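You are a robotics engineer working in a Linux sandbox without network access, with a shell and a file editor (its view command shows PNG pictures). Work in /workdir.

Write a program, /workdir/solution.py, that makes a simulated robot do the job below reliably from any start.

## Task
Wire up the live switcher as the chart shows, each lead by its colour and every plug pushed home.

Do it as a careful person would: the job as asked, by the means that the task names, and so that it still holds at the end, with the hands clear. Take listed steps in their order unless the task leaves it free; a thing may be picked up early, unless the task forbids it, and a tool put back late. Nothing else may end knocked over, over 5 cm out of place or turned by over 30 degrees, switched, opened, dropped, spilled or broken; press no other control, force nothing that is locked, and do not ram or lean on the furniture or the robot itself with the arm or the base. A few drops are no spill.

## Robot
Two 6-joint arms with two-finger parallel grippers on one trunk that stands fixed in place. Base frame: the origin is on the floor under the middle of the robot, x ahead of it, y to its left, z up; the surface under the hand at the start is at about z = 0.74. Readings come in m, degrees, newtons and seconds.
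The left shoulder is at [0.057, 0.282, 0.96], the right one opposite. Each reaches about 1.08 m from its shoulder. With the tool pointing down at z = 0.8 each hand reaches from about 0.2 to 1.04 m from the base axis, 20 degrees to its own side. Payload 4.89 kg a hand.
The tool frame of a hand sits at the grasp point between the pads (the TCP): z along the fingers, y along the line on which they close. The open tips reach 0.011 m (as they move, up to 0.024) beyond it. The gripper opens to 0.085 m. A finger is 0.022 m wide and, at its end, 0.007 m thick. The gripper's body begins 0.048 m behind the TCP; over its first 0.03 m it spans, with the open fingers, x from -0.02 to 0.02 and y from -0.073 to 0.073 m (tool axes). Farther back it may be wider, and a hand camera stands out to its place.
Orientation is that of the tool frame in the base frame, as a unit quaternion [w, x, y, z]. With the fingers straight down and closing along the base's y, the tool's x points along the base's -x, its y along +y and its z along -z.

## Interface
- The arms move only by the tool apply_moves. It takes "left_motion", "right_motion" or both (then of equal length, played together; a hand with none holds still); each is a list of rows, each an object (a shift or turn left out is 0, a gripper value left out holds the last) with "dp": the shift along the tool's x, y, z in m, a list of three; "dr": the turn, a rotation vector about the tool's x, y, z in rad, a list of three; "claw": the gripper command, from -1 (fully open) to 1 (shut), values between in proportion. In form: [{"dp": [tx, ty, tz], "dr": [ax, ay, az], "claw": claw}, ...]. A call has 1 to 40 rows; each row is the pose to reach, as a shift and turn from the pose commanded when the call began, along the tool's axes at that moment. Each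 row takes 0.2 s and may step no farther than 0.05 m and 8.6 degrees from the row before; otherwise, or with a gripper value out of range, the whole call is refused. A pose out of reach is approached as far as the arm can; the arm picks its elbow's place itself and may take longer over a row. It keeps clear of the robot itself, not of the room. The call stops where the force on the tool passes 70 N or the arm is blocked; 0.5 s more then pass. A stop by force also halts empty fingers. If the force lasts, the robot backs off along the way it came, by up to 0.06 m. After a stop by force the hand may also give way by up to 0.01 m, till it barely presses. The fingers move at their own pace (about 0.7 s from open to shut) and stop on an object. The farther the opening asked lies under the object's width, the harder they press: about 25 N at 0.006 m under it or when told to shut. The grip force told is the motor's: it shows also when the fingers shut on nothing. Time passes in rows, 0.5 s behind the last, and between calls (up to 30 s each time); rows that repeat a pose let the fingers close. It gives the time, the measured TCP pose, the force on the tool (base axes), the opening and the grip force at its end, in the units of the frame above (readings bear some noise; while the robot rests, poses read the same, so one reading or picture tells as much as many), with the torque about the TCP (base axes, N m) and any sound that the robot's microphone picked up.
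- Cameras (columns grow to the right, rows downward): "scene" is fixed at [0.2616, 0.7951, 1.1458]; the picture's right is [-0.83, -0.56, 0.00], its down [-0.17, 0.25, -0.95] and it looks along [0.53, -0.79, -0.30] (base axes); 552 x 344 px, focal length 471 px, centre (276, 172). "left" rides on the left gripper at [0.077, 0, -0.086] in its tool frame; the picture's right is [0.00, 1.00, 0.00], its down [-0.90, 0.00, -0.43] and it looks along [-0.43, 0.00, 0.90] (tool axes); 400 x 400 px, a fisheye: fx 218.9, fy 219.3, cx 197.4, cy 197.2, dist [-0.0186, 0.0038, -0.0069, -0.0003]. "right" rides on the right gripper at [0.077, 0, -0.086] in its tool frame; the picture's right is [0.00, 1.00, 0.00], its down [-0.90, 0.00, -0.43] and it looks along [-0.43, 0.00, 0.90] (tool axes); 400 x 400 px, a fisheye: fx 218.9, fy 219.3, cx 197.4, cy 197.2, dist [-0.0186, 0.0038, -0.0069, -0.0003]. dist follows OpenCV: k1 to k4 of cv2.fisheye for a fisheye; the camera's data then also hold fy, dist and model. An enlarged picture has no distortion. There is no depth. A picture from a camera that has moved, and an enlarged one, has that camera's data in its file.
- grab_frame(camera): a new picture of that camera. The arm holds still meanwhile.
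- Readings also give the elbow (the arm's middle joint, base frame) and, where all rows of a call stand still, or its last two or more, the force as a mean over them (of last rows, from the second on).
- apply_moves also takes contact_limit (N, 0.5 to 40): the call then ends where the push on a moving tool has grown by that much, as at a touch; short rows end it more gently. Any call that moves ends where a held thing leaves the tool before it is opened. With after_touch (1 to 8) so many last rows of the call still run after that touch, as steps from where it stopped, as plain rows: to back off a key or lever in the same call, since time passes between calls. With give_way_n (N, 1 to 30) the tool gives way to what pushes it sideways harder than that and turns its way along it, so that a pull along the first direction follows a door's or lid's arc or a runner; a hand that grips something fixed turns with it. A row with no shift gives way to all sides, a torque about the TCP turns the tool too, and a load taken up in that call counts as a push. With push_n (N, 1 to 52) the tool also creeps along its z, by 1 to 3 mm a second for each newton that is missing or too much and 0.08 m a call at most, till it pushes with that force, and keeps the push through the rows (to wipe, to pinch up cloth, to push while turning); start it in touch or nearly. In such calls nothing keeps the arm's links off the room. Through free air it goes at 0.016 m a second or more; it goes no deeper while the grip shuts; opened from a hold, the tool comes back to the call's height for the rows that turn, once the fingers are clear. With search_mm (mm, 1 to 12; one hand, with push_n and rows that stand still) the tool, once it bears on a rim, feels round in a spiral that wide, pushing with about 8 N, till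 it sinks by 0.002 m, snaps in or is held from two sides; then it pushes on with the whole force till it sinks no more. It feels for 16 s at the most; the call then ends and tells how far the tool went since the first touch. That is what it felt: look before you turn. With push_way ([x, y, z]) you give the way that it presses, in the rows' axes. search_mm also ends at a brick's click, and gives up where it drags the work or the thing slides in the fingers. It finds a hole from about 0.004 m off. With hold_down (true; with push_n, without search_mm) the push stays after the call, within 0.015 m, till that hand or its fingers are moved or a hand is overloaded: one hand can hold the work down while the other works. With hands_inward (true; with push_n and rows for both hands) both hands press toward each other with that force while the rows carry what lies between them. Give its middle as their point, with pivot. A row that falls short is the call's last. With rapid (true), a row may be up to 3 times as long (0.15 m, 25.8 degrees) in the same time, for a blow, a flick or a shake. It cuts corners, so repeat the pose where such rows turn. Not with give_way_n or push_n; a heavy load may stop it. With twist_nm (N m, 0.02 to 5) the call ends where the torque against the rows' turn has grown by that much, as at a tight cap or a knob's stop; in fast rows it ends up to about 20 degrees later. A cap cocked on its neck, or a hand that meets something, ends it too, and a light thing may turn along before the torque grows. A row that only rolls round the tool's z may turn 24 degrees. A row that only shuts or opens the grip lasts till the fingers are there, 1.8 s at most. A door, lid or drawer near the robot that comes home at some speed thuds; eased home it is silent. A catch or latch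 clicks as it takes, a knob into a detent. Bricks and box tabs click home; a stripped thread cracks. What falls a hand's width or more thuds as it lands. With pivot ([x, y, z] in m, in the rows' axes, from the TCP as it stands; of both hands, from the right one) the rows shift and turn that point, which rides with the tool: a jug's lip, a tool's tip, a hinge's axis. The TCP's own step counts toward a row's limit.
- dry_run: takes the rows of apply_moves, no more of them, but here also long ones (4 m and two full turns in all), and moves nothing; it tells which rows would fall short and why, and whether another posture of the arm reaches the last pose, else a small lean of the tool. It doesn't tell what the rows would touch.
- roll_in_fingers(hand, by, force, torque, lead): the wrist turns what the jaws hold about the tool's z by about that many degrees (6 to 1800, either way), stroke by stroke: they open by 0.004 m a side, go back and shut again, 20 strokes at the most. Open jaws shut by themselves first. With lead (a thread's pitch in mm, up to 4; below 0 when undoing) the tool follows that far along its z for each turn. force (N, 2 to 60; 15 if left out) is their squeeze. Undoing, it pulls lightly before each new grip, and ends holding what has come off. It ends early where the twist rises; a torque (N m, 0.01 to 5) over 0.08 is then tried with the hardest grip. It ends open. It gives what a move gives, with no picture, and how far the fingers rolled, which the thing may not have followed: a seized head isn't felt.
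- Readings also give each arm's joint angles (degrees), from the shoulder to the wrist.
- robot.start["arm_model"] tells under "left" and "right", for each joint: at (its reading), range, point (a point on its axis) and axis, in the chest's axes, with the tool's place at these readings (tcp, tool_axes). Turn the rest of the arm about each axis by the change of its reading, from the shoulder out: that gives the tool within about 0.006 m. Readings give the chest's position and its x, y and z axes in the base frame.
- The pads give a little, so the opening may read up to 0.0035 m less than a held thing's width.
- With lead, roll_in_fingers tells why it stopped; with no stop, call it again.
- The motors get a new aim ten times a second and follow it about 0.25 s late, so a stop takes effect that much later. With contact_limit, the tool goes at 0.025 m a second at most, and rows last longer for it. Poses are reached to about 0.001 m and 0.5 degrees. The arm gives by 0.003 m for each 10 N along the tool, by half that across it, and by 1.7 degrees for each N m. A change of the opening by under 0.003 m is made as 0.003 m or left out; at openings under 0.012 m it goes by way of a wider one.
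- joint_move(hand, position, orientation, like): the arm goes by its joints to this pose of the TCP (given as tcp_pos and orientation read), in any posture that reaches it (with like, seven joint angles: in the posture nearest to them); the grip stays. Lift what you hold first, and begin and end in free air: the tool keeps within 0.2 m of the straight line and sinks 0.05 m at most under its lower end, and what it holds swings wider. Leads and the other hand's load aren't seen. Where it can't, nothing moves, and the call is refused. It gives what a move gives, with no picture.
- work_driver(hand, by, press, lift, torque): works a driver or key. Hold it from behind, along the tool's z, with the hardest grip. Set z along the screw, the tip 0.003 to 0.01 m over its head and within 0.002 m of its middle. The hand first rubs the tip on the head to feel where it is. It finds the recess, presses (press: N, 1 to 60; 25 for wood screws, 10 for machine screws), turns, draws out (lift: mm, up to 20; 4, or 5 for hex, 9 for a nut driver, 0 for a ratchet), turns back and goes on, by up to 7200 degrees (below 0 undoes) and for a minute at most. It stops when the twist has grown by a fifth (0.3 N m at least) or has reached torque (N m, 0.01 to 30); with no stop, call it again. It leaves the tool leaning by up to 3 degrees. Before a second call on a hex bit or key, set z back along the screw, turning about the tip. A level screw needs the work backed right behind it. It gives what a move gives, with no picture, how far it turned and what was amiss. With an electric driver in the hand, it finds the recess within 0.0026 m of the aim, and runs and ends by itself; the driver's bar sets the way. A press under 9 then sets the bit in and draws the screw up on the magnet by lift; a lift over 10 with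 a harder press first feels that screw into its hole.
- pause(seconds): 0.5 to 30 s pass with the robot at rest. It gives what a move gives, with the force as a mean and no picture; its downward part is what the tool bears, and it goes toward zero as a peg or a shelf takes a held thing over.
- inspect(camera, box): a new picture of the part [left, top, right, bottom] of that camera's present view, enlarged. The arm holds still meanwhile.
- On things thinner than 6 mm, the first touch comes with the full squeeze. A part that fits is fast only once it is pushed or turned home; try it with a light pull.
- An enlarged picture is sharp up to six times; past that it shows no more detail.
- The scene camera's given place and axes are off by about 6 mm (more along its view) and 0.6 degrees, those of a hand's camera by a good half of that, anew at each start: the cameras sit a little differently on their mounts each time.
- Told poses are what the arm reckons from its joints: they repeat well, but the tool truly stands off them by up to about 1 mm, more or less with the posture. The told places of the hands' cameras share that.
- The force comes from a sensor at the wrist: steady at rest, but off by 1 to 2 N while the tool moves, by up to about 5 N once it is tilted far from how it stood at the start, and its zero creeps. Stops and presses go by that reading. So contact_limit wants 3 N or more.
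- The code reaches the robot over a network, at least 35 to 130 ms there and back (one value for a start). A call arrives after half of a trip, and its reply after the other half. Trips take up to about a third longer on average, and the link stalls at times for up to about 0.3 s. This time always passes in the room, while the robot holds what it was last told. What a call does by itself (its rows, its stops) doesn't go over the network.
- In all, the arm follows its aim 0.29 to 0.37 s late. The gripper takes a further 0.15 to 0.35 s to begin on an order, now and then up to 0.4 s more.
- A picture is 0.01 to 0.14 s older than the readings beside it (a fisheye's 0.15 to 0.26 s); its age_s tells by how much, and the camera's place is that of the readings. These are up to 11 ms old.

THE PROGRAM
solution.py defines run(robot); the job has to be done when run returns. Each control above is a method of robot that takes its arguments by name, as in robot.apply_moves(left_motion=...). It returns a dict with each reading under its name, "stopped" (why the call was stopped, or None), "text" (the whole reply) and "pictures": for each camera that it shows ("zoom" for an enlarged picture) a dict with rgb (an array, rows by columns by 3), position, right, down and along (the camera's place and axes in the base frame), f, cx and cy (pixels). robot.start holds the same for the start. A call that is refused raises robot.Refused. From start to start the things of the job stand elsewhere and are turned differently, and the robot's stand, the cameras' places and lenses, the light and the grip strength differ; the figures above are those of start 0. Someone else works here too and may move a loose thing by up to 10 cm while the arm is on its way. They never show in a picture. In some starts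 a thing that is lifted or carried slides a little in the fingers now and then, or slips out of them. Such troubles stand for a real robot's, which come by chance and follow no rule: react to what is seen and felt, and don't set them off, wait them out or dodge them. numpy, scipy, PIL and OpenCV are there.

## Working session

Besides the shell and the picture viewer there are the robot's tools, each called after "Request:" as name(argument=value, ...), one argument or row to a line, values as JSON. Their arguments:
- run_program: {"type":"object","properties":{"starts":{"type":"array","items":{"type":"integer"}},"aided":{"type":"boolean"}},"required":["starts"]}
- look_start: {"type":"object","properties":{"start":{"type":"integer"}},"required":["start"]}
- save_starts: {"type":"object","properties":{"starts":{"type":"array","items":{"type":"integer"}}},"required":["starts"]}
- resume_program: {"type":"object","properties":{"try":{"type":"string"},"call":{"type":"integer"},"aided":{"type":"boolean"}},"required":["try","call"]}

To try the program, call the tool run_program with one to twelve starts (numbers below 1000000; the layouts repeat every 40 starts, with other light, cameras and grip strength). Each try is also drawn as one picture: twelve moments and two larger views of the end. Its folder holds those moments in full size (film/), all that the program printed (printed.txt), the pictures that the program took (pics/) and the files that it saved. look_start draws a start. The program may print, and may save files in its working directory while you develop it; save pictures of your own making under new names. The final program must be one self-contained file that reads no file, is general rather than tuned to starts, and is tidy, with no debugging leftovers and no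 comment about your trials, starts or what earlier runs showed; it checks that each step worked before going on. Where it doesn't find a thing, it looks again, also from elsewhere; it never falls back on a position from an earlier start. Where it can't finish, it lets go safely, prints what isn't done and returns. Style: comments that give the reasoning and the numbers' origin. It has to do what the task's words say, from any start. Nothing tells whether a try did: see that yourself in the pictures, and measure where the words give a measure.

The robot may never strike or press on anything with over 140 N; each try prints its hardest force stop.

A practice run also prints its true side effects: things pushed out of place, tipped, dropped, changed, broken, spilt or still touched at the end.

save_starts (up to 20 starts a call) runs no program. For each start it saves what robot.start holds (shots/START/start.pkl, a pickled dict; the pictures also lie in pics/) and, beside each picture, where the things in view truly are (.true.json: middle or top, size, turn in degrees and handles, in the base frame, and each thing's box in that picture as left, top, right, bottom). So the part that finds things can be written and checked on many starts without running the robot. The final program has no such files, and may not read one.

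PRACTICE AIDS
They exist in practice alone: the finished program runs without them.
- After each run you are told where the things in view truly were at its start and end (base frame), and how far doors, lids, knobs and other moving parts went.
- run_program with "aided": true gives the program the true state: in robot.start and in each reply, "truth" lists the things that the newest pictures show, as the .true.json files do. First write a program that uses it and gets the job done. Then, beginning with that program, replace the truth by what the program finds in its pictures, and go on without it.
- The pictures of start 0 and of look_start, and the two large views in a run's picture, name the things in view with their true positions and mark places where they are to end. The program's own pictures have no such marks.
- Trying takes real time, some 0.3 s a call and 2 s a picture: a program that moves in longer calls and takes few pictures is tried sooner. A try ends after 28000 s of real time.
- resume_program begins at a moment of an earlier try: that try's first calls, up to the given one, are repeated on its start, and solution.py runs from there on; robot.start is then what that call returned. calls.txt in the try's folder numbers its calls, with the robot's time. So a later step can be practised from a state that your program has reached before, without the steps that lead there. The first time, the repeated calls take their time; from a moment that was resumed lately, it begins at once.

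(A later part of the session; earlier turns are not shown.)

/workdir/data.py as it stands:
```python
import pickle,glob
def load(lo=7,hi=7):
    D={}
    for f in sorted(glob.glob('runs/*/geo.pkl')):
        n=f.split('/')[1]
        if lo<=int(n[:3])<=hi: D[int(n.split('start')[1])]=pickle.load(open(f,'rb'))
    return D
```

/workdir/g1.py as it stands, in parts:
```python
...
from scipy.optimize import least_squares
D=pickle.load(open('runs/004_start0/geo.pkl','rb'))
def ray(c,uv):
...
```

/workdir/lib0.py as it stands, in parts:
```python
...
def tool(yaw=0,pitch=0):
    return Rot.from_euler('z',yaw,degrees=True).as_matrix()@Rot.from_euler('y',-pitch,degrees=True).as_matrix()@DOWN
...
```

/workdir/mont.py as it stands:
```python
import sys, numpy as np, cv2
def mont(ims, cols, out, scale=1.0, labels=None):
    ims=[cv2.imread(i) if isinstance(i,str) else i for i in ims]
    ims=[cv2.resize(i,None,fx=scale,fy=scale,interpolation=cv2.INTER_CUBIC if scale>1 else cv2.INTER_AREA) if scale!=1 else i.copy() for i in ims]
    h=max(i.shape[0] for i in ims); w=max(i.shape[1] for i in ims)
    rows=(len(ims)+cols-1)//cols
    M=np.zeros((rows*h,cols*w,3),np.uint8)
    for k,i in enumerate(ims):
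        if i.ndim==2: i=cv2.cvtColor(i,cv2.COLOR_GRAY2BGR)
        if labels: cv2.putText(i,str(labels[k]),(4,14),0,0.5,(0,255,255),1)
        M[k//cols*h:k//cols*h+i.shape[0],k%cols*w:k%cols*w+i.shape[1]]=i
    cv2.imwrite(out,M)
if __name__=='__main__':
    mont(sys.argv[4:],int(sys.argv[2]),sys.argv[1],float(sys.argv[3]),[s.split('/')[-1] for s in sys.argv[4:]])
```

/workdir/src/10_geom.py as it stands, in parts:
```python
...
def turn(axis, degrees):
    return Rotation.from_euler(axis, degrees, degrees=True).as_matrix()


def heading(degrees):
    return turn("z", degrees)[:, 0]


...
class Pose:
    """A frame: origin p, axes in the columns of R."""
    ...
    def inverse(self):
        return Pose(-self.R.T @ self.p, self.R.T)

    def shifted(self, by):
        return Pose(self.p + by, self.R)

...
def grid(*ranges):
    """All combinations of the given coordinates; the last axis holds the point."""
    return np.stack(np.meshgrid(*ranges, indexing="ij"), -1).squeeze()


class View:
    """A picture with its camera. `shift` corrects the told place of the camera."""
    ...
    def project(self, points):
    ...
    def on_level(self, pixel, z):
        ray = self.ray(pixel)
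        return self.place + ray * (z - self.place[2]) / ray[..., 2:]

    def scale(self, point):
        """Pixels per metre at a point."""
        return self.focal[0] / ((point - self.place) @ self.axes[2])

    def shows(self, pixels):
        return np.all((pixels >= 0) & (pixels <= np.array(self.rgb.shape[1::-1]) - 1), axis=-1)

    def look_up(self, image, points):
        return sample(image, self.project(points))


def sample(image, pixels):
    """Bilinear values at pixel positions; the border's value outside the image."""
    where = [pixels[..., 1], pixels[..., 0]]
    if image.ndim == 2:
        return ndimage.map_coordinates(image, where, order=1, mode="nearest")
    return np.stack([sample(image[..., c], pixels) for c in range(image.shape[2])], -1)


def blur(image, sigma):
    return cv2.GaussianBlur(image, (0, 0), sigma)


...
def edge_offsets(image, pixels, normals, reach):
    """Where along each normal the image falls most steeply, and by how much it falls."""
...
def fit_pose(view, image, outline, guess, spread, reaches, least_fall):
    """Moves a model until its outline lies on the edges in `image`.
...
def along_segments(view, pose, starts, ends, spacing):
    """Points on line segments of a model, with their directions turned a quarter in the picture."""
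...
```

View /workdir/v/a.png

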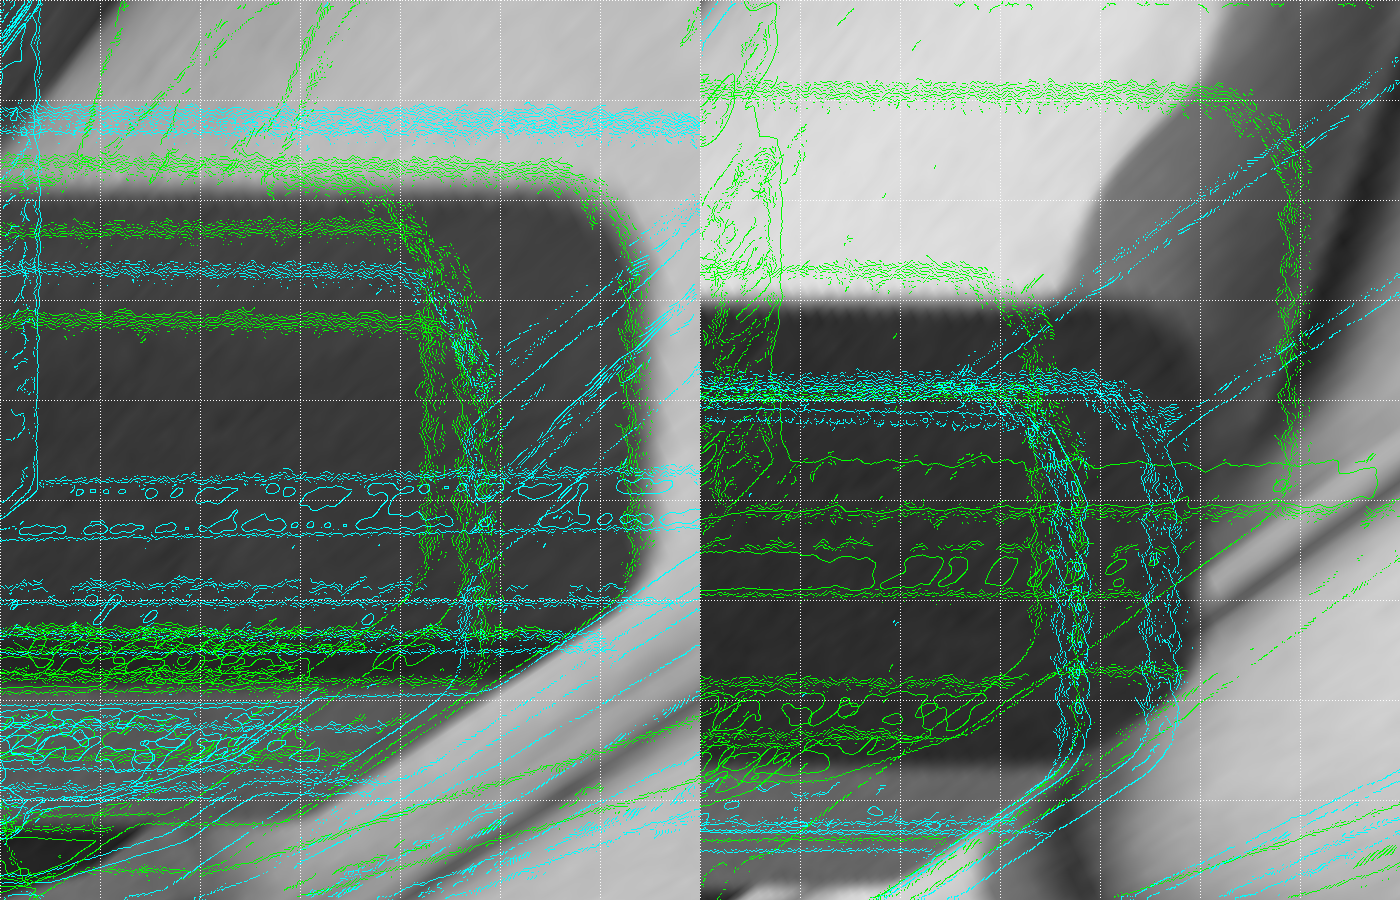

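```bash
cd /workdir; cat > src/20_things.py <<'E'


# ---------------------------------------------------------------- the kit

@dataclass(frozen=True)
class Kind:
    """Sizes (m) of one kind of plug and of its hole, as measured in enlarged pictures."""
    width: float
    height: float
    length: float       # of the coloured body; a plug's frame sits in its middle, x to the tip
    tip: float          # the metal part, which goes in whole
    hole: tuple
    round: bool = False

    @property
    def nose(self):
        return self.length / 2 + self.tip


HDMI = Kind(0.020, 0.012, 0.032, 0.009, (0.0152, 0.0057))
USB = Kind(0.017, 0.010, 0.032, 0.009, (0.0132, 0.0057))
JACK = Kind(0.014, 0.014, 0.034, 0.028, (0.00755, 0.00755), round=True)
BOOT = 0.010                    # the cone between a plug's body and its cord
PLATE = (0.028, 0.018)          # the light plate round each hole
SOCKET_HEIGHT = 0.040           # above the desk
SOCKET_PITCH = 0.042            # on the switcher

# A lead's hue is its direction in the plane of (log red/green, log blue/green) once the desk's
# own colour is divided out: (direction, half width in degrees, least strength that counts).
HUES = {"yellow": (-76, 17, 0.30), "orange": (-44, 17, 0.38),
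        "green": (-133, 32, 0.20), "blue": (125, 40, 0.17)}


def tint(rgb, desk_colour, colour):
    """How strongly each pixel has a lead's colour; 1 is the least that counts."""
    direction, half_width, least = HUES[colour]
    level = np.log(blur(rgb, 0.7) / desk_colour + 0.15)       # the offset quiets dark, noisy pixels
    red, blue = level[..., 0] - level[..., 1], level[..., 2] - level[..., 1]
    off = np.abs((np.degrees(np.arctan2(blue, red)) - direction + 180) % 360 - 180)
    return np.hypot(red, blue) / least * np.clip((half_width + 5 - off) / 10, 0, 1)


def ring(x, half_y, half_z, count=24):
    angle = np.linspace(0, 2 * np.pi, count, endpoint=False)
    return np.stack([np.full(count, x), half_y * np.cos(angle), half_z * np.sin(angle)], 1)


def body_points(kind):
    """Points whose hull is a plug's body. Its edges are rounded by about 1.3 mm."""
    rounding = 0.0013
    ball = grid([-1, 0, 1], [-1, 0, 1], [-1, 0, 1]).reshape(-1, 3)
    ball = rounding * ball / np.maximum(np.linalg.norm(ball, axis=1, keepdims=True), 1)
    half = np.array([kind.length, kind.width, kind.height]) / 2 - rounding
    if kind.round:
        core = np.vstack([ring(side * half[0], half[1], half[2]) for side in (-1, 1)])
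    else:
        core = grid([-1, 1], [-1, 1], [-1, 1]).reshape(-1, 3) * half
    return (core[:, None] + ball).reshape(-1, 3)


def boot_points(kind, margin=0.0):
    back = -kind.length / 2
    return np.vstack([ring(back, 0.0039 + margin, 0.0039 + margin),
                      ring(back - BOOT - 5 * margin, 0.0028 + margin, 0.0028 + margin)])


def hull(view, pose, points):
    """The points on a convex part's outline, in the order that makes normals point outward."""
    pixels = view.project(pose(points)).astype(np.float32)
    return points[cv2.convexHull(pixels, returnPoints=False).ravel()]


def inside(pixels, polygon):
    polygon = polygon.astype(np.float32)
    return np.array([cv2.pointPolygonTest(polygon, (float(u), float(v)), False) > 0
                     for u, v in pixels])


def plug_outline(kind):
    """The outline of body and boot, without the stretches where one runs into the other."""
    body, boot, cord = body_points(kind), boot_points(kind), boot_points(kind, 0.0012)

    def outline(view, pose):
        def rim(part, cover):
            corners = hull(view, pose, part)
            points, normals = along_segments(view, pose, corners, np.roll(corners, -1, 0), 0.001)
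            free = ~inside(view.project(pose(points)), view.project(pose(hull(view, pose, cover))))
            return points[free], normals[free]

        points, normals = rim(body, cord)
        more, more_normals = rim(boot, body * 1.1)
        flank = np.abs(more[:, 0] + kind.length / 2 + BOOT / 2) < 0.45 * BOOT
        return np.vstack([points, more[flank]]), np.vstack([normals, more_normals[flank]])

    return outline


# ---------------------------------------------------------------- where a hand's camera sits

def pad_outline(gap):
    """The far edge and the tip edge of both pads' inner faces, in the open tool's frame."""
    starts, ends = [], []
    for side in (-1, 1):
        y = side * gap / 2
        for a, b in (([-0.011, y, -0.018], [-0.011, y, 0.006]), ([-0.006, y, 0.011], [0.006, y, 0.011])):
            starts.append(a if side < 0 else b)
            ends.append(b if side < 0 else a)
    return lambda view, pose: along_segments(view, pose, np.array(starts), np.array(ends), 0.0007)


def camera_offset(view, tool, gap):
    """The camera's true place less its told one (tool axes), from the dark pads over the desk."""
    darkness = -np.log(blur(view.rgb.mean(2), 0.8) + 40)
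    outline = pad_outline(gap)
    points, normals = outline(view, tool)
    steps = np.arange(-0.009, 0.0091, 0.001)        # three times the mounts' stated scatter
    shifts = grid(steps, steps, steps).reshape(-1, 3)
    pixels = view.project(tool(points + shifts[:, None]))
    fall = sample(darkness, pixels - 2.5 * normals) - sample(darkness, pixels + 2.5 * normals)
    guess = tool * Pose(shifts[np.argmax(np.clip(fall, -0.2, 0.4).sum(1))])
    found, share = fit_pose(view, -view.rgb.mean(2), outline, guess, [0.003] * 3 + [1e-6] * 3,
                            (0.001, 0.0006, 0.0004), 12)
    return -tool.inverse()(found.p), share


# ---------------------------------------------------------------- finding plugs

def plug_spots(view, desk, desk_colour, colour, kind):
    """Places where a lead is thick enough for a plug, the likeliest first."""
    cell = 0.0015
    places = grid(view.place[0] + np.arange(-0.2, 0.32, cell),
                  view.place[1] + np.arange(-0.4, 0.4, cell), [desk + kind.height / 2])
    pixels = view.project(places)
    lead = (sample(tint(view.rgb, desk_colour, colour), pixels) > 1) & view.shows(pixels)
    depth = blur(cv2.distanceTransform(lead.astype(np.uint8), cv2.DIST_L2, 5) * cell, 1.5)
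    peaks = (depth == ndimage.maximum_filter(depth, 21)) & (depth > 0.22 * kind.width) & (depth < 0.018)
    return list(places[peaks][np.argsort(-depth[peaks])])


def find_lying_plug(view, image, kind, near, desk, within=0.012):
    """The pose of a plug on the desk near a place, from an enlarged picture's tint image."""
    coloured = blur(np.clip(2 * image - 1.5, 0, 1), 1.0)
    outline, steps = plug_outline(kind), np.arange(-within, within + 1e-4, 0.0015)
    shifts = grid(steps, steps, [0.0]).reshape(-1, 3)
    band, trials = 0.0016 * view.scale(near), []
    for roll in (0,) if kind.round else (0, 90):
        z = desk + (kind.width if roll else kind.height) / 2
        for yaw in range(0, 360, 8):
            pose = Pose([near[0], near[1], z], turn("z", yaw) @ turn("x", roll))
            points, normals = (a[::2] for a in outline(view, pose))
            pixels = view.project(pose(points) + shifts[:, None])
            score = np.mean(sample(coloured, pixels - band * normals)
                            - sample(coloured, pixels + band * normals), 1)
            trials.append((score.max(), roll, pose.shifted(shifts[score.argmax()])))
    trials.sort(key=lambda trial: -trial[0])
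    fits = [refit_lying_plug(view, image, kind, pose) for _, _, pose in trials[:4]]
    return max(fits, key=lambda fit: fit[1])


def refit_lying_plug(view, image, kind, guess):
    # A plug that rests on a cord stands a few millimetres higher and tips by a few degrees.
    spread = [0.004, 0.004, 0.002, 1e-6 if kind.round else 0.05, 0.06, 0.15]
    if abs(guess.R[2, 1]) > 0.7:
        spread = [0.004, 0.002, 0.004, 0.05, 0.15, 0.06]
    return fit_pose(view, np.minimum(image, 3), plug_outline(kind), guess, spread,
                    (0.003, 0.002, 0.001, 0.0006), 0.5)
E
cat > dbg.py <<'E'
import glob
for f in sorted(glob.glob('src/[0-4]*.py')): exec(open(f).read())
from mont import mont
def draw(v,outline,pose,col=(255,0,255),im=None):
    im=np.ascontiguousarray(v.rgb[...,::-1].astype(np.uint8)) if im is None else im
    p,n=outline(v,pose); q=v.project(pose(p))
    for a,b in zip(q,n):
        cv2.line(im,tuple(np.round(a*16).astype(int)),tuple(np.round((a+2*b)*16).astype(int)),col,1,cv2.LINE_AA,4)
    return im
KIND={'yellow':HDMI,'blue':HDMI,'green':JACK,'orange':USB}
E
cat > t2.py <<'E'
from dbg import *
from data import *
import time
D=load(); OFF={}; ims=[]
for s in D:
  for h,c,(p,R) in D[s]['fingers']:
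    v=View(c); R=v.axes.T@np.array([[0,1,0],[-.9022,0,-.4313],[-.4313,0,.9022]]); T=Pose(v.place-R@[.0768,0,-.086],R)
    t=time.time(); o,sh=camera_offset(v,T,0.0851); OFF[s,h]=o; print(s,h,(o*1000).round(1),round(sh,2),end=' | ')
    ims.append(draw(v,pad_outline(.0851),T*Pose(-o))[100:300])
mont(ims[:12],3,'v/a.png'); print('\nmean',np.mean(list(OFF.values()),0),np.std(list(OFF.values()),0),time.time()-t)
pickle.dump(OFF,open('off.pkl','wb'))
E={k:[] for k in KIND}; ims=[]
for s in D:
  dc={}
  for h,c,(p,R) in D[s]['survey']:
    v=View(c,R@OFF[s,h]); G=grid(np.arange(.68,.8,.005),v.place[1]+np.arange(-.15,.15,.005),[.74]); dc[h]=np.median(v.look_up(v.rgb,G).reshape(-1,3),0)
    for col in (('yellow','green') if h=='left' else ('blue','orange')):
        sp=np.array(plug_spots(v,.74,dc[h],col,KIND[col])); tr=[t['centre'] for t in D[s]['truth'] if t['name']==col+' plug']
        r=[int(np.argmin(np.linalg.norm(sp-t,axis=1))) if np.linalg.norm(sp-t,axis=1).min()<.015 else -1 for t in tr]
        if sorted(set(r))!=[0,1]: print('spots',s,col,len(sp),r,tr)
  for h,c,(p,R) in D[s]['plug']:
    v=View(c,R@OFF[s,h]); P=v.on_level(np.array([199.5,199.5]),.746)
    t=min([t for t in D[s]['truth'] if 'plug' in t['name']],key=lambda t:np.linalg.norm(P-t['centre'])); col=t['name'].split()[0]; k=KIND[col]
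    t0=time.time(); po,sh=find_lying_plug(v,tint(v.rgb,dc[h],col),k,np.array(t['centre'])-0.005*heading(t['yaw']+90),.74)
    e=np.r_[turn('z',-t['yaw']-90)@(po([(k.tip-BOOT)/2,0,0])-t['centre'])*1000,(po.yaw-t['yaw']-90+180)%360-180,sh]
    if sh<.7 or np.abs(e[:4]).max()>3.5: print(s,col,e.round(1),po.R[2].round(2)); ims.append(draw(v,plug_outline(k),po))
    else: E[col].append(e)
for k in E: print(k,len(E[k]),np.mean(E[k],0).round(2),np.std(E[k],0).round(2))
print(time.time()-t0); mont(ims[:24],6,'v/b.png',0.7)
E
python3 t2.py
```

```text
0 left [-8.   9.4 -8.2] 0.35 | 0 right [-6.   9.1 -4.9] 0.34 | 1 left [-4.  -9.1 -5.5] 0.45 | 1 right [-4.  -5.9 -9.1] 0.29 | 11 left [-4.2  6.5 -9.4] 0.36 | 11 right [-8.3  7.3  1.5] 0.45 | 13 left [-3.7  4.9 -8.8] 0.33 | 13 right [-9.2  6.  -9.1] 0.29 | 16 left [-9.   9.3  1. ] 0.36 | 16 right [-9.  -8.8  9.2] 0.1 | 19 left [-9.   8.  -4.2] 0.15 | 19 right [-4.7  9.1 -3.8] 0.35 | 21 left [-9.6  8.5 -9.3] 0.11 | 21 right [8.7 2.2 0.2] 0.11 | 25 left [-6.7  4.   8.6] 0.08 | 25 right [-6.6  9.  -5.7] 0.35 | 27 left [-5.1 -9.2 -7.7] 0.36 | 27 right [-2.9  7.  -4.1] 0.36 | 3 left [-8.4  9.1 -6.5] 0.31 | 3 right [-8.   7.9 -9.1] 0.33 | 6 left [-9.   7.8 -6.1] 0.33 | 6 right [-9.   9.1 -5.9] 0.36 | 8 left [-8.   9.1  9.1] 0.0 | 8 right [-6.4  4.9 -8.6] 0.31 | 
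mean [-0.00624609  0.00479716 -0.00401275] [0.0037352  0.00614242 0.00580554] 0.10301637649536133
spots 0 yellow 2 [-1, 1] [[0.843, 0.443, 0.746], [0.792, 0.056, 0.746]]
spots 0 blue 2 [-1, 0] [[0.694, -0.024, 0.746], [0.799, -0.399, 0.746]]
spots 0 orange 2 [-1, 1] [[0.772, -0.116, 0.745], [0.712, -0.318, 0.745]]
0 yellow [ 6.8 11.4  4.2 -1.   0.5] [-0.02  1.    0.02]
0 yellow [ 9.   8.9 -0.  -1.1  0.9] [-0.01 -0.01  1.  ]
0 green [ 7.5 14.   0.8 -2.2  0.7] [ 0.01 -0.    1.  ]
0 green [ 5.4 10.2 -0.3  0.2  0.9] [0.01 0.   1.  ]
0 blue [8.7 8.7 4.1 0.3 0.4] [-0.    1.    0.01]
0 blue [11.6  6.2 -0.4  0.2  0.9] [-0.01 -0.01  1.  ]
0 orange [ 4.  14.9 -0.5  0.7  0.6] [-0. -0.  1.]
0 orange [ 4.4 12.4 -1.1  0.2  0.9] [-0.  0.  1.]
spots 1 yellow 2 [0, -1] [[0.733, 0.483, 0.746], [0.756, 0.094, 0.746]]
spots 1 blue 3 [-1, 1] [[0.791, 0.004, 0.746], [0.745, -0.384, 0.746]]
spots 1 orange 2 [0, -1] [[0.773, -0.067, 0.745], [0.804, -0.275, 0.745]]
1 yellow [ 8.4 -9.7  4.6  0.   0.7] [-0.    1.    0.03]
1 yellow [  8.9 -13.   -0.3  -0.2   0.8] [-0.01 -0.01  1.  ]
1 green [11.1 -5.1  0.2  0.2  0.8] [-0. -0.  1.]
1 green [10.3 -9.1 -0.6  0.1  0.9] [ 0.01 -0.    1.  ]
1 blue [ 8.8 -9.  -0.4 -0.6  0.7] [-0.   -0.03  1.  ]
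1 blue [10.1 -9.7 -0.2  0.   0.8] [-0.01 -0.02  1.  ]
1 orange [  6.3 -10.    0.1   1.6   0.6] [-0.01 -0.    1.  ]
1 orange [  7.2 -10.9  -0.6   0.5   0.8] [ 0.   -0.05  1.  ]
spots 11 yellow 2 [-1, -1] [[0.774, 0.276, 0.746], [0.804, -0.113, 0.746]]
spots 11 blue 2 [-1, -1] [[0.773, -0.17, 0.746], [0.797, -0.559, 0.746]]
spots 11 orange 2 [0, -1] [[0.836, -0.226, 0.745], [0.752, -0.419, 0.745]]
11 yellow [8.1 4.8 4.2 0.3 0.3] [0.01 1.   0.01]
11 yellow [ 7.2  5.8 -0.2 -1.6  0.4] [-0.01  0.03  1.  ]
11 green [11.7  7.3 -1.1 -0.   0.8] [-0.01 -0.    1.  ]
11 green [12.3  7.2  0.5  0.1  0.9] [0.01 0.   1.  ]
11 blue [ 6.7 -2.2  4.2 -1.3  0.4] [0.   1.   0.01]
11 blue [ 4.1 11.1 -0.1 91.6  0.2] [-0.   -0.01  1.  ]
11 orange [ 4.   6.3  3.8 -0.3  0.6] [0.01 1.   0.01]
11 orange [ 2.6 15.9  0.2 -0.7  0.5] [ 0.01 -0.    1.  ]
spots 13 yellow 2 [-1, 0] [[0.796, 0.414, 0.746], [0.798, 0.025, 0.746]]
13 yellow [ 7.3  9.7  4.5 -2.4  0.4] [0.01 1.   0.02]
13 yellow [ 7.1 11.5  4.2 -0.6  0.3] [-0.01  1.   -0.01]
13 green [13.6  0.5 -1.5 -0.5  0.8] [0.01 0.   1.  ]
13 green [13.2 -4.3  0.3 -0.3  0.9] [0.01 0.   1.  ]
13 blue [ 6.9  4.8  4.7 -0.9  0.6] [0.01 1.   0.04]
13 blue [   4.8   -2.6   -0.2 -179.9    0.2] [ 0. -0.  1.]
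13 orange [ 6.1  7.9  3.4 -2.4  0.4] [-0.01  1.    0.01]
13 orange [ 8.1 11.3  0.  -0.9  0.5] [ 0.   -0.01  1.  ]
spots 16 yellow 2 [-1, -1] [[0.814, 0.427, 0.746], [0.766, 0.04, 0.746]]
16 yellow [ 5.9 12.3  4.2  0.1  0.3] [0. 1. 0.]
16 yellow [ 6.5 10.1 -0.9 -0.5  0.4] [-0.   -0.01  1.  ]
16 green [12.  12.1 -0.5 -2.3  0.8] [-0.01 -0.    1.  ]
16 green [12.1  8.1 -0.7 -0.6  0.9] [0.02 0.   1.  ]
16 blue [  5.2 -10.5  -0.4  -1.7   0.6] [-0.   -0.02  1.  ]
16 blue [ 1.4 -7.4 -0.2 -0.7  0.5] [ 0. -0.  1.]
16 orange [ 4.8 -8.8  2.4 -2.3  0.6] [ 0.01  1.   -0.03]
16 orange [-2.1 -8.7 -0.1 -1.1  0.5] [ 0.   -0.01  1.  ]
spots 19 blue 106 [105, 0] [[0.783, -0.156, 0.746], [0.784, -0.546, 0.746]]
19 yellow [ 5.5  9.3 -2.8  0.2  0.9] [-0.02  0.05  1.  ]
19 yellow [ 4.1  2.  -1.1  0.7  1. ] [ 0.01 -0.03  1.  ]
19 green [ 6.2  7.5 -0.2  0.1  0.9] [ 0.01 -0.    1.  ]
19 green [ 4.4  4.1 -0.4  0.   0.9] [-0.  0.  1.]
19 blue [ 9.6 11.4 -0.8  1.   0.8] [-0.03  0.02  1.  ]
19 blue [ 8.9  5.9 -0.4  0.   0.9] [0.   0.03 1.  ]
19 orange [ 8.6 11.3 -0.8 -0.5  0.5] [-0.    0.01  1.  ]
19 orange [10.4  6.8 -0.9 -0.8  0.8] [-0.01 -0.01  1.  ]
21 yellow [ 9.4 10.   0.6 -0.4  0.6] [-0. -0.  1.]
21 yellow [ 5.5 -0.7  4.7  1.1  0.8] [ 0.02  1.   -0.03]
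21 green [ 7.9  7.8  1.2 -0.7  0.9] [0.01 0.   1.  ]
21 green [ 7.9  0.1  0.6 -1.2  0.9] [-0.  0.  1.]
21 blue [-9.5  2.5 -1.5 -0.9  1. ] [ 0.01 -0.02  1.  ]
21 blue [-9.7 -3.9 -0.   0.4  1. ] [0. 0. 1.]
21 orange [-8.7 -2.8 -1.1 -0.2  0.9] [0.01 0.   1.  ]
21 orange [-9.4 -6.1 -2.1  0.3  1. ] [-0.01 -0.03  1.  ]
spots 25 green 2 [1, -1] [[0.772, 0.336, 0.747], [0.769, 0.126, 0.747]]
spots 25 blue 2 [0, -1] [[0.774, 0.026, 0.746], [0.796, -0.361, 0.746]]
spots 25 orange 2 [-1, 1] [[0.784, -0.033, 0.745], [0.707, -0.226, 0.746]]
25 yellow [-2.2 -4.   3.3 -0.3  0.5] [ 0.01  1.   -0.06]
25 yellow [ 1.2 10.1 -0.2  1.2  0.5] [ 0.   -0.01  1.  ]
25 green [-0.5  8.5 -0.3 -0.7  0.5] [ 0. -0.  1.]
25 yellow [ 5.7 13.7 -0.6  1.3  0.9] [-0.01 -0.04  1.  ]
25 blue [8.6 9.3 0.3 0.8 0.9] [-0.02  0.02  1.  ]
25 orange [ 2.2 10.8  2.9  0.   0.9] [-0.    1.   -0.04]
25 orange [ 3.3 12.6 -1.6 -0.4  0.6] [0.   0.01 1.  ]
spots 27 yellow 2 [1, -1] [[0.696, 0.37, 0.746], [0.713, -0.02, 0.746]]
spots 27 green 5 [3, -1] [[0.78, 0.245, 0.747], [0.788, 0.035, 0.747]]
spots 27 blue 3 [-1, 0] [[0.75, -0.063, 0.746], [0.711, -0.451, 0.746]]
spots 27 orange 2 [-1, 1] [[0.793, -0.154, 0.745], [0.72, -0.351, 0.745]]
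27 yellow [ 7.6 -9.5  0.2 -1.   0.9] [ 0.01 -0.01  1.  ]
27 yellow [  6.2 -12.9   4.3   0.2   0.5] [ 0.02  1.   -0.01]
27 green [  7.4 -11.6  -0.7  -0.2   0.9] [ 0. -0.  1.]
27 green [  5.7 -15.1   0.3   0.3   0.7] [0.01 0.   1.  ]
27 blue [ 2.8 12.6  3.8 -1.   0.5] [-0.01  1.    0.  ]
27 blue [ 4.2  8.8  1.1 -0.   0.9] [-0.01  0.    1.  ]
27 orange [ 2.5 15.8 -0.8 -0.2  1. ] [-0.  0.  1.]
27 orange [ 1.5 11.2 -0.7 -0.7  0.9] [-0.   -0.05  1.  ]
spots 3 blue 58 [-1, 0] [[0.759, -0.109, 0.746], [0.736, -0.498, 0.746]]
spots 3 orange 2 [-1, 0] [[0.735, -0.227, 0.745], [0.795, -0.429, 0.745]]
3 yellow [ 4.1 13.1 -0.1 -0.5  0.4] [0.01 0.   1.  ]
3 yellow [ 6.4 11.4 -1.1 -1.7  0.8] [-0.02 -0.    1.  ]
3 green [10.5  8.8 -1.6  1.5  0.9] [-0.01  0.    1.  ]
3 green [ 9.8  7.9  0.5 -0.4  0.9] [-0.  0.  1.]
3 blue [ 8.3 13.8 -0.8 -0.7  0.9] [0. 0. 1.]
3 blue [ 7.5  6.6 -0.4 -0.6  1. ] [-0.01  0.01  1.  ]
3 orange [11.3  8.2 -0.7  0.5  0.8] [-0.    0.05  1.  ]
3 orange [10.6  4.8 -0.8 -0.4  0.8] [ 0. -0.  1.]
spots 6 yellow 2 [-1, 1] [[0.674, 0.496, 0.746], [0.764, 0.116, 0.746]]
spots 6 green 2 [-1, 1] [[0.722, 0.419, 0.747], [0.743, 0.21, 0.747]]
spots 6 blue 2 [-1, -1] [[0.69, 0.029, 0.746], [0.798, -0.346, 0.746]]
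spots 6 orange 2 [-1, -1] [[0.774, 0.074, 0.745], [0.777, -0.136, 0.745]]
6 yellow [ 9.6  8.7  3.9 -0.   0.7] [-0.01  1.    0.01]
6 yellow [ 9.4  5.9  0.7 -0.1  0.9] [-0.    0.01  1.  ]
6 green [ 9.  12.   1.  -0.5  0.9] [-0. -0.  1.]
6 green [ 8.   8.8  0.6 -0.6  0.9] [ 0.01 -0.    1.  ]
6 blue [ 5.7  4.9  3.8 94.4  0.2] [-0.  1.  0.]
6 blue [   9.3    3.4    0.5 -178.5    0.3] [-0.01 -0.01  1.  ]
6 orange [-17.6  10.1   3.3  14.    0.3] [-0.  1. -0.]
6 orange [  8.7  12.2   3.6 179.9   0.3] [0. 1. 0.]
spots 8 yellow 1 [-1, 0] [[0.887, 0.391, 0.746], [0.847, 0.024, 0.746]]
spots 8 blue 2 [-1, 0] [[0.812, -0.096, 0.746], [0.741, -0.479, 0.746]]
8 yellow [-3.9  6.3  0.1 -1.9  0.3] [-0. -0.  1.]
8 yellow [ 0.4 12.4 -0.5 -3.5  0.5] [-0.03 -0.01  1.  ]
8 green [-8.2  8.1 -0.8  0.9  0.8] [-0.01 -0.    1.  ]
8 green [-2.1 11.9 -0.6  0.8  0.6] [-0.  0.  1.]
8 blue [ 5.8 13.3  4.2 -0.2  0.4] [-0.    1.    0.01]
8 blue [ 7.7 11.  -0.8 -0.7  0.9] [-0.   -0.01  1.  ]
8 orange [ 6.5 10.8  3.6 -3.1  0.2] [-0.01  1.    0.  ]
8 orange [ 9.5  9.6 -0.7 -0.3  0.6] [-0.01 -0.01  1.  ]
yellow 0 nan nan
blue 0 nan nan
green 1 [-0.73  3.39 -0.9   0.32  0.78] [0. 0. 0. 0. 0.]
orange 0 nan nan
0.21902036666870117
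numpy/_core/fromnumeric.py:3860: RuntimeWarning: Mean of empty slice.
  return _methods._mean(a, axis=axis, dtype=dtype,
numpy/_core/_methods.py:144: RuntimeWarning: invalid value encountered in scalar divide
  ret = ret.dtype.type(ret / rcount)
numpy/_core/_methods.py:222: RuntimeWarning: Degrees of freedom <= 0 for slice
  ret = _var(a, axis=axis, dtype=dtype, out=out, ddof=ddof,
numpy/_core/_methods.py:180: RuntimeWarning: invalid value encountered in divide
  arrmean = um.true_divide(arrmean, div, out=arrmean,
numpy/_core/_methods.py:214: RuntimeWarning: invalid value encountered in scalar divide
  ret = ret.dtype.type(ret / rcount)
```

View /workdir/v/a.png

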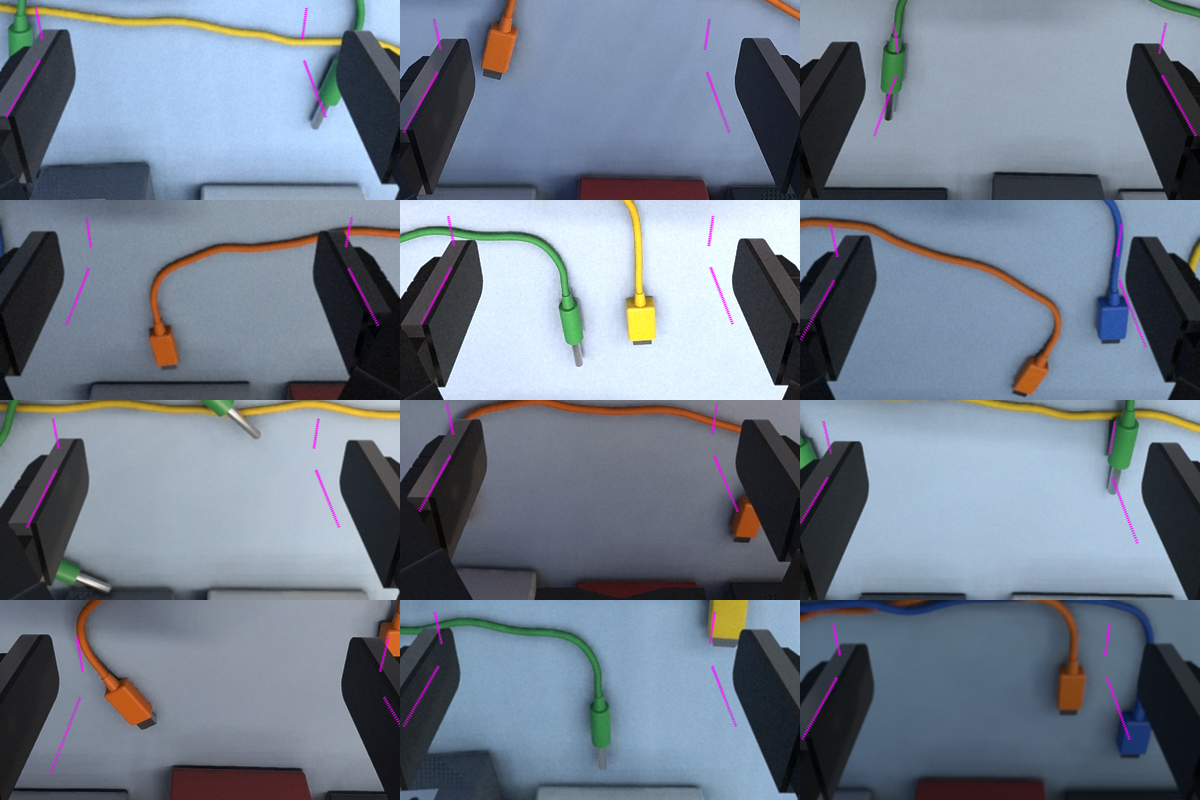

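View /workdir/v/b.png

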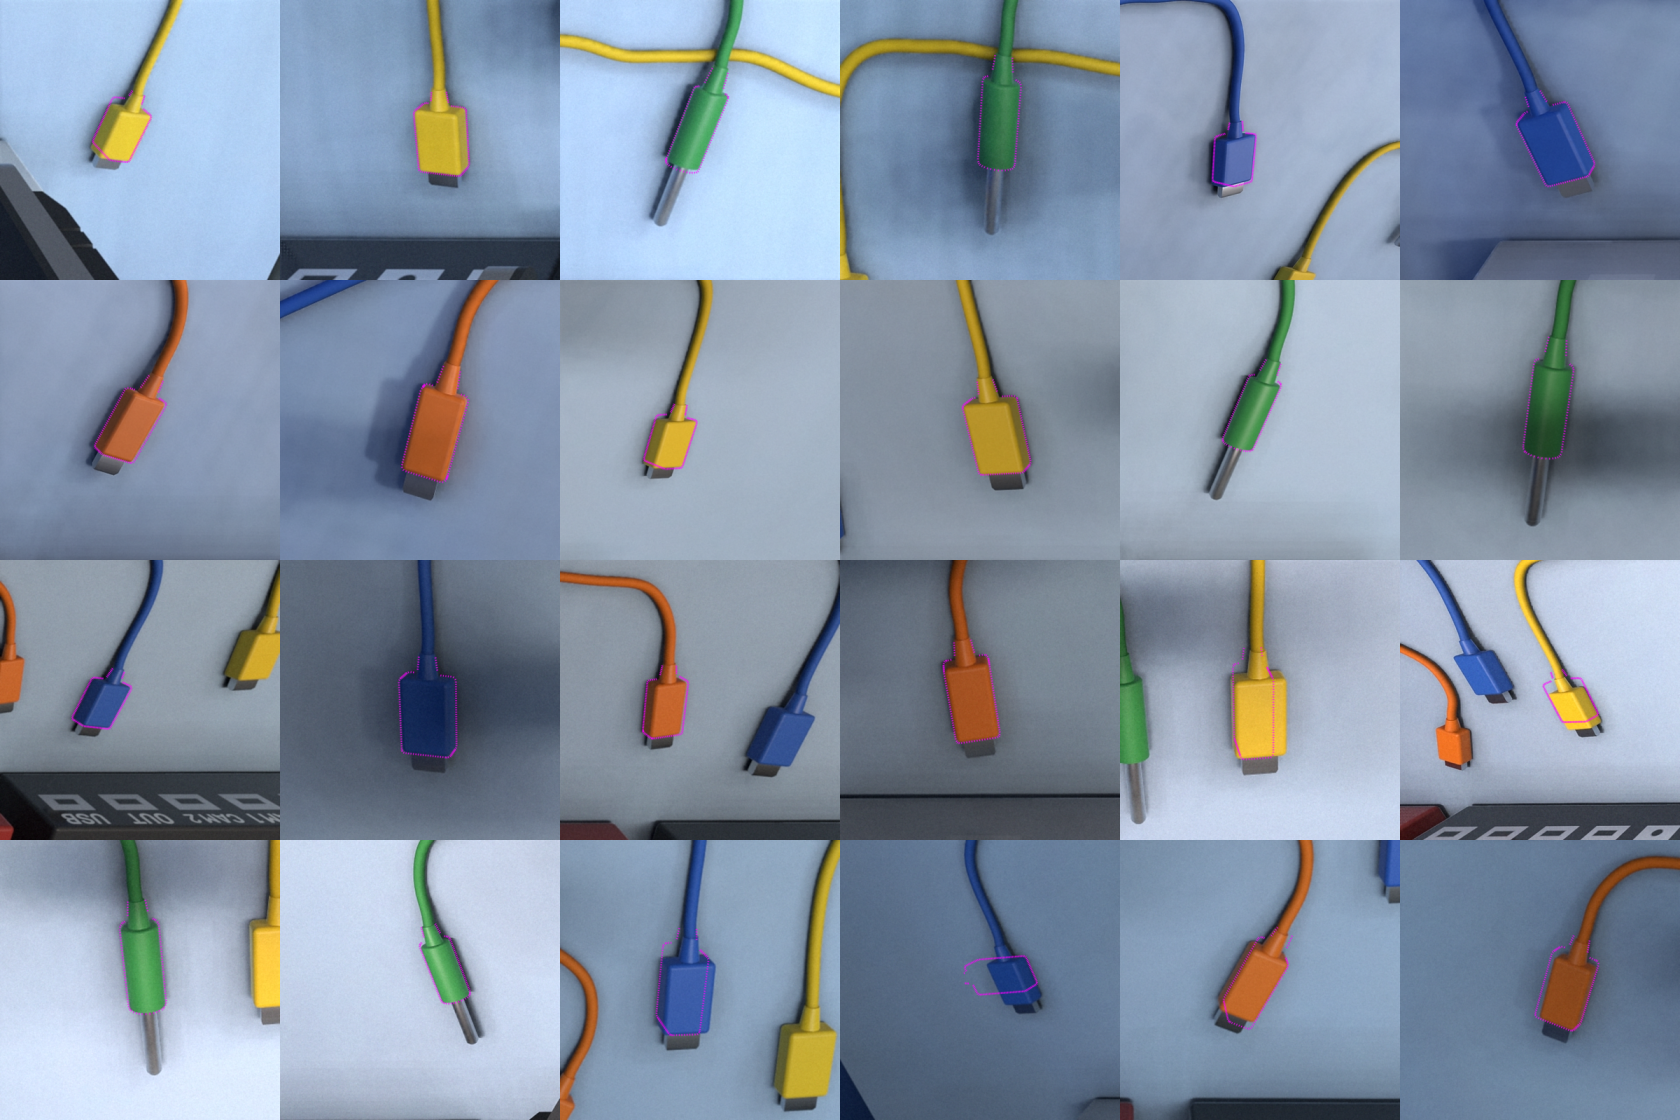

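```bash
cd /workdir; python3 - <<'E'
s=open('src/20_things.py').read()
s=s.replace("starts.append(a if side < 0 else b)","starts.append(b if side < 0 else a)").replace("ends.append(b if side < 0 else a)","ends.append(a if side < 0 else b)")
open('src/20_things.py','w').write(s)
E
python3 t2.py 2>&1 | cut -c1-1200 | head -40
```

```text
0 left [-0.7 -1.6 -3.1] 0.97 | 0 right [ 2.  -1.4 -2. ] 1.0 | 1 left [ 2.7  1.8 -1.6] 0.82 | 1 right [ 2.9  4.2 -7.5] 0.97 | 11 left [ 5.2 -2.4 -5.7] 0.83 | 11 right [ 4.3  0.  -6.5] 1.0 | 13 left [ 4.7 -4.4 -6.4] 0.82 | 13 right [-0.2 -3.6 -9.2] 0.99 | 16 left [-0.9 -1.3  3.8] 0.96 | 16 right [-4.6  0.4  6.9] 0.83 | 19 left [-4.2  1.6  2.4] 0.78 | 19 right [ 2.2 -1.6  0. ] 0.98 | 21 left [-3.2  0.5  2.1] 1.0 | 21 right [-3.1  1.7  4.1] 1.0 | 25 left [-3.6 -2.1  0.5] 0.96 | 25 right [ 0.4 -2.  -2.9] 0.82 | 27 left [ 0.7  2.4 -2.7] 0.98 | 27 right [ 0.9 -5.1  1.8] 0.99 | 3 left [-2.2 -2.7 -5.2] 1.0 | 3 right [-1.1 -3.  -4.7] 1.0 | 6 left [-3.  -3.8  0.5] 1.0 | 6 right [-0.2 -1.1  6.5] 0.92 | 8 left [-5.8 -0.8  4.9] 0.65 | 8 right [ 1.  -5.4 -5.2] 0.97 | 
mean [-0.00023987 -0.00123246 -0.0012166 ] [0.00299638 0.00240029 0.00451121] 0.09861254692077637
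spots 0 green 2 [-1, 0] [[0.749, 0.338, 0.747], [0.723, 0.132, 0.747]]
0 yellow [ 2.6 -0.3 -0.2  0.9  0.7] [-0.01 -0.01  1.  ]
0 orange [-1.2  0.5 -0.1  1.   0.6] [0. 0. 1.]
1 yellow [ 4.3  2.5 -0.6 -0.4  0.7] [-0.   -0.02  1.  ]
1 blue [ 0.1 -1.5 -0.3 -0.8  0.6] [-0.   -0.02  1.  ]
1 orange [ 0.1  0.2 -0.2  1.7  0.6] [-0.01 -0.    1.  ]
11 yellow [ 0.3 -1.4 -0.3  0.1  0.5] [-0.    0.01  1.  ]
11 yellow [ 3.4  1.5 -0.4  1.5  0.7] [-0.    0.02  1.  ]
11 green [-0.7 -0.7 -0.1 -0.1  0.5] [0.01 0.   1.  ]
11 blue [ 1.4 -2.6  0.   0.3  0.5] [-0. -0.  1.]
11 blue [-1.7  4.1 -0.2 -1.7  0.6] [-0.01  0.01  1.  ]
11 orange [ 0.7 -1.2 -0.1  0.9  0.5] [0. 0. 1.]
11 orange [-0.1  2.  -0.  -1.9  0.3] [ 0.01 -0.01  1.  ]
13 yellow [ 2.3  1.4 -0.3 -1.2  0.6] [-0.01  0.01  1.  ]
13 green [ 2.2 -0.1 -1.4 -0.5  0.7] [0. 0. 1.]
13 orange [ 0.9  0.8 -0.3  0.1  0.5] [0. 0. 1.]
13 orange [ 0.2  0.9 -0.3 -0.8  0.5] [ 0. -0.  1.]
16 yellow [ 5.   2.  -0.6  2.   0.6] [-0.01 -0.01  1.  ]
16 blue [-0.1 -2.8  4.1 -1.6  0.7] [0.01 1.   0.01]
16 orange [ 1.8  2.4 -1.2 -1.4  0.6] [-0.01 -0.    1.  ]
16 orange [-0.2  0.9 -0.4 -1.1  0.5] [ 0.   -0.01  1.  ]
spots 19 green 3 [2, -1] [[0.788, 0.25, 0.747], [0.797, 0.04, 0.747]]
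spots 19 blue 142 [141, 140] [[0.783, -0.156, 0.746], [0.784, -0.546, 0.746]]
19 yellow [-0.5  0.6 -2.8 -1.7  0.6] [0.02 0.   1.  ]
19 green [-3.6  2.  -0.5  0.3  0.7] [-0.  0.  1.]
19 blue [ 0.5 -1.1 -0.   0.5  0.5] [-0.  0.  1.]
19 orange [ 0.3 -0.  -1.2 -0.2  0.5] [-0.    0.01  1.  ]
19 orange [ 0.3 -1.2 -0.1 -0.6  0.5] [0.01 0.   1.  ]
spots 21 green 7 [6, 0] [[0.74, 0.241, 0.747], [0.738, 0.031, 0.747]]
spots 21 blue 35 [34, 0] [[0.78, -0.083, 0.746], [0.762, -0.473, 0.746]]
21 blue [-0.  -1.2 -0.2 -1.2  0.5] [ 0.   -0.01  1.  ]
21 orange [ 0.7 -0.3 -0.2  0.3  0.6] [0.01 0.   1.  ]
21 orange [ 0.1 -1.1 -1.3  0.3  0.6] [-0.   -0.01  1.  ]
25 yellow [ 0.3 -3.6  3.8  0.   0.6] [ 0.01  1.   -0.02]
25 orange [-0.6 -4.3  2.6 -0.7  0.8] [ 0.01  1.   -0.05]
25 orange [ 0.4 -0.9 -1.7 -1.   0.5] [0.02 0.01 1.  ]
27 green [-1.8 -0.1  0.2 -0.   0.7] [0.01 0.   1.  ]
27 blue [ 0.8 -0.7 -0.4 -0.6  0.7] [ 0.   -0.02  1.  ]
```

```bash
cd /workdir; cat > t3.py <<'E'
from dbg import *
import pickle
OFF=pickle.load(open('off.pkl','rb'))
D=pickle.load(open('runs/004_start0/geo.pkl','rb'))[24:]
ims=[]
for i,(tag,c,(p,R)) in enumerate(D):
    h='left' if i<6 else 'right'; col=['yellow','green','orange'][i//3]; k=KIND[col]
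    v=View(c,R@OFF[0,h]); P=np.array([(0.792,0.056,0.746),(0.723-.009,0.132,0.747),(0.772,-0.116,0.745)][i//3])
    im=tint(v.rgb,np.array([154,180,212.] if i<6 else [125,141,170.]),col)
    po,sh=find_lying_plug(v,im,k,P,.74)
    pts,n=plug_outline(k)(v,po); off,fall=edge_offsets(im,v.project(po(pts)),n,6); off=off/v.scale(P)*1000
    back=pts[:,0]<-k.length/2+.0005; front=pts[:,0]>k.length/2-.001; boot=pts[:,0]<-k.length/2-.0002; side=np.abs(pts[:,0])<k.length/2-.002
    print(col,po.p.round(4),round(sh,2),[round(float(np.median(off[m])),2) for m in (side,front,back&~boot,boot)])
    ims.append(draw(v,plug_outline(k),po))
    if i%3==0: ims.append(np.clip(im*50,0,255).astype(np.uint8))
mont(ims,4,'v/a.png',1.1)
E
python3 t3.py
```

```text
yellow [0.7933 0.0555 0.7445] 0.96 [-0.03, -0.03, -0.01, 0.17]
yellow [0.7949 0.0556 0.7448] 0.63 [-0.34, -0.02, -0.03, 0.2]
yellow [0.7942 0.0527 0.7442] 0.93 [-0.06, -0.03, 0.02, 0.03]
green [0.7134 0.1331 0.7452] 0.83 [-0.07, 0.02, -0.55, 0.12]
green [0.7148 0.1331 0.7463] 0.96 [-0.02, -0.06, -0.16, 0.14]
green [0.714  0.131  0.7464] 0.91 [-0.02, -0.04, -0.06, 0.15]
orange [ 0.7738 -0.1157  0.7428] 0.76 [-0.2, -0.02, -0.08, 0.21]
orange [ 0.7738 -0.117   0.7442] 0.55 [-0.22, -0.01, 0.04, -0.02]
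orange [ 0.7739 -0.1144  0.7444] 0.95 [-0.03, 0.01, 0.04, 0.28]
```

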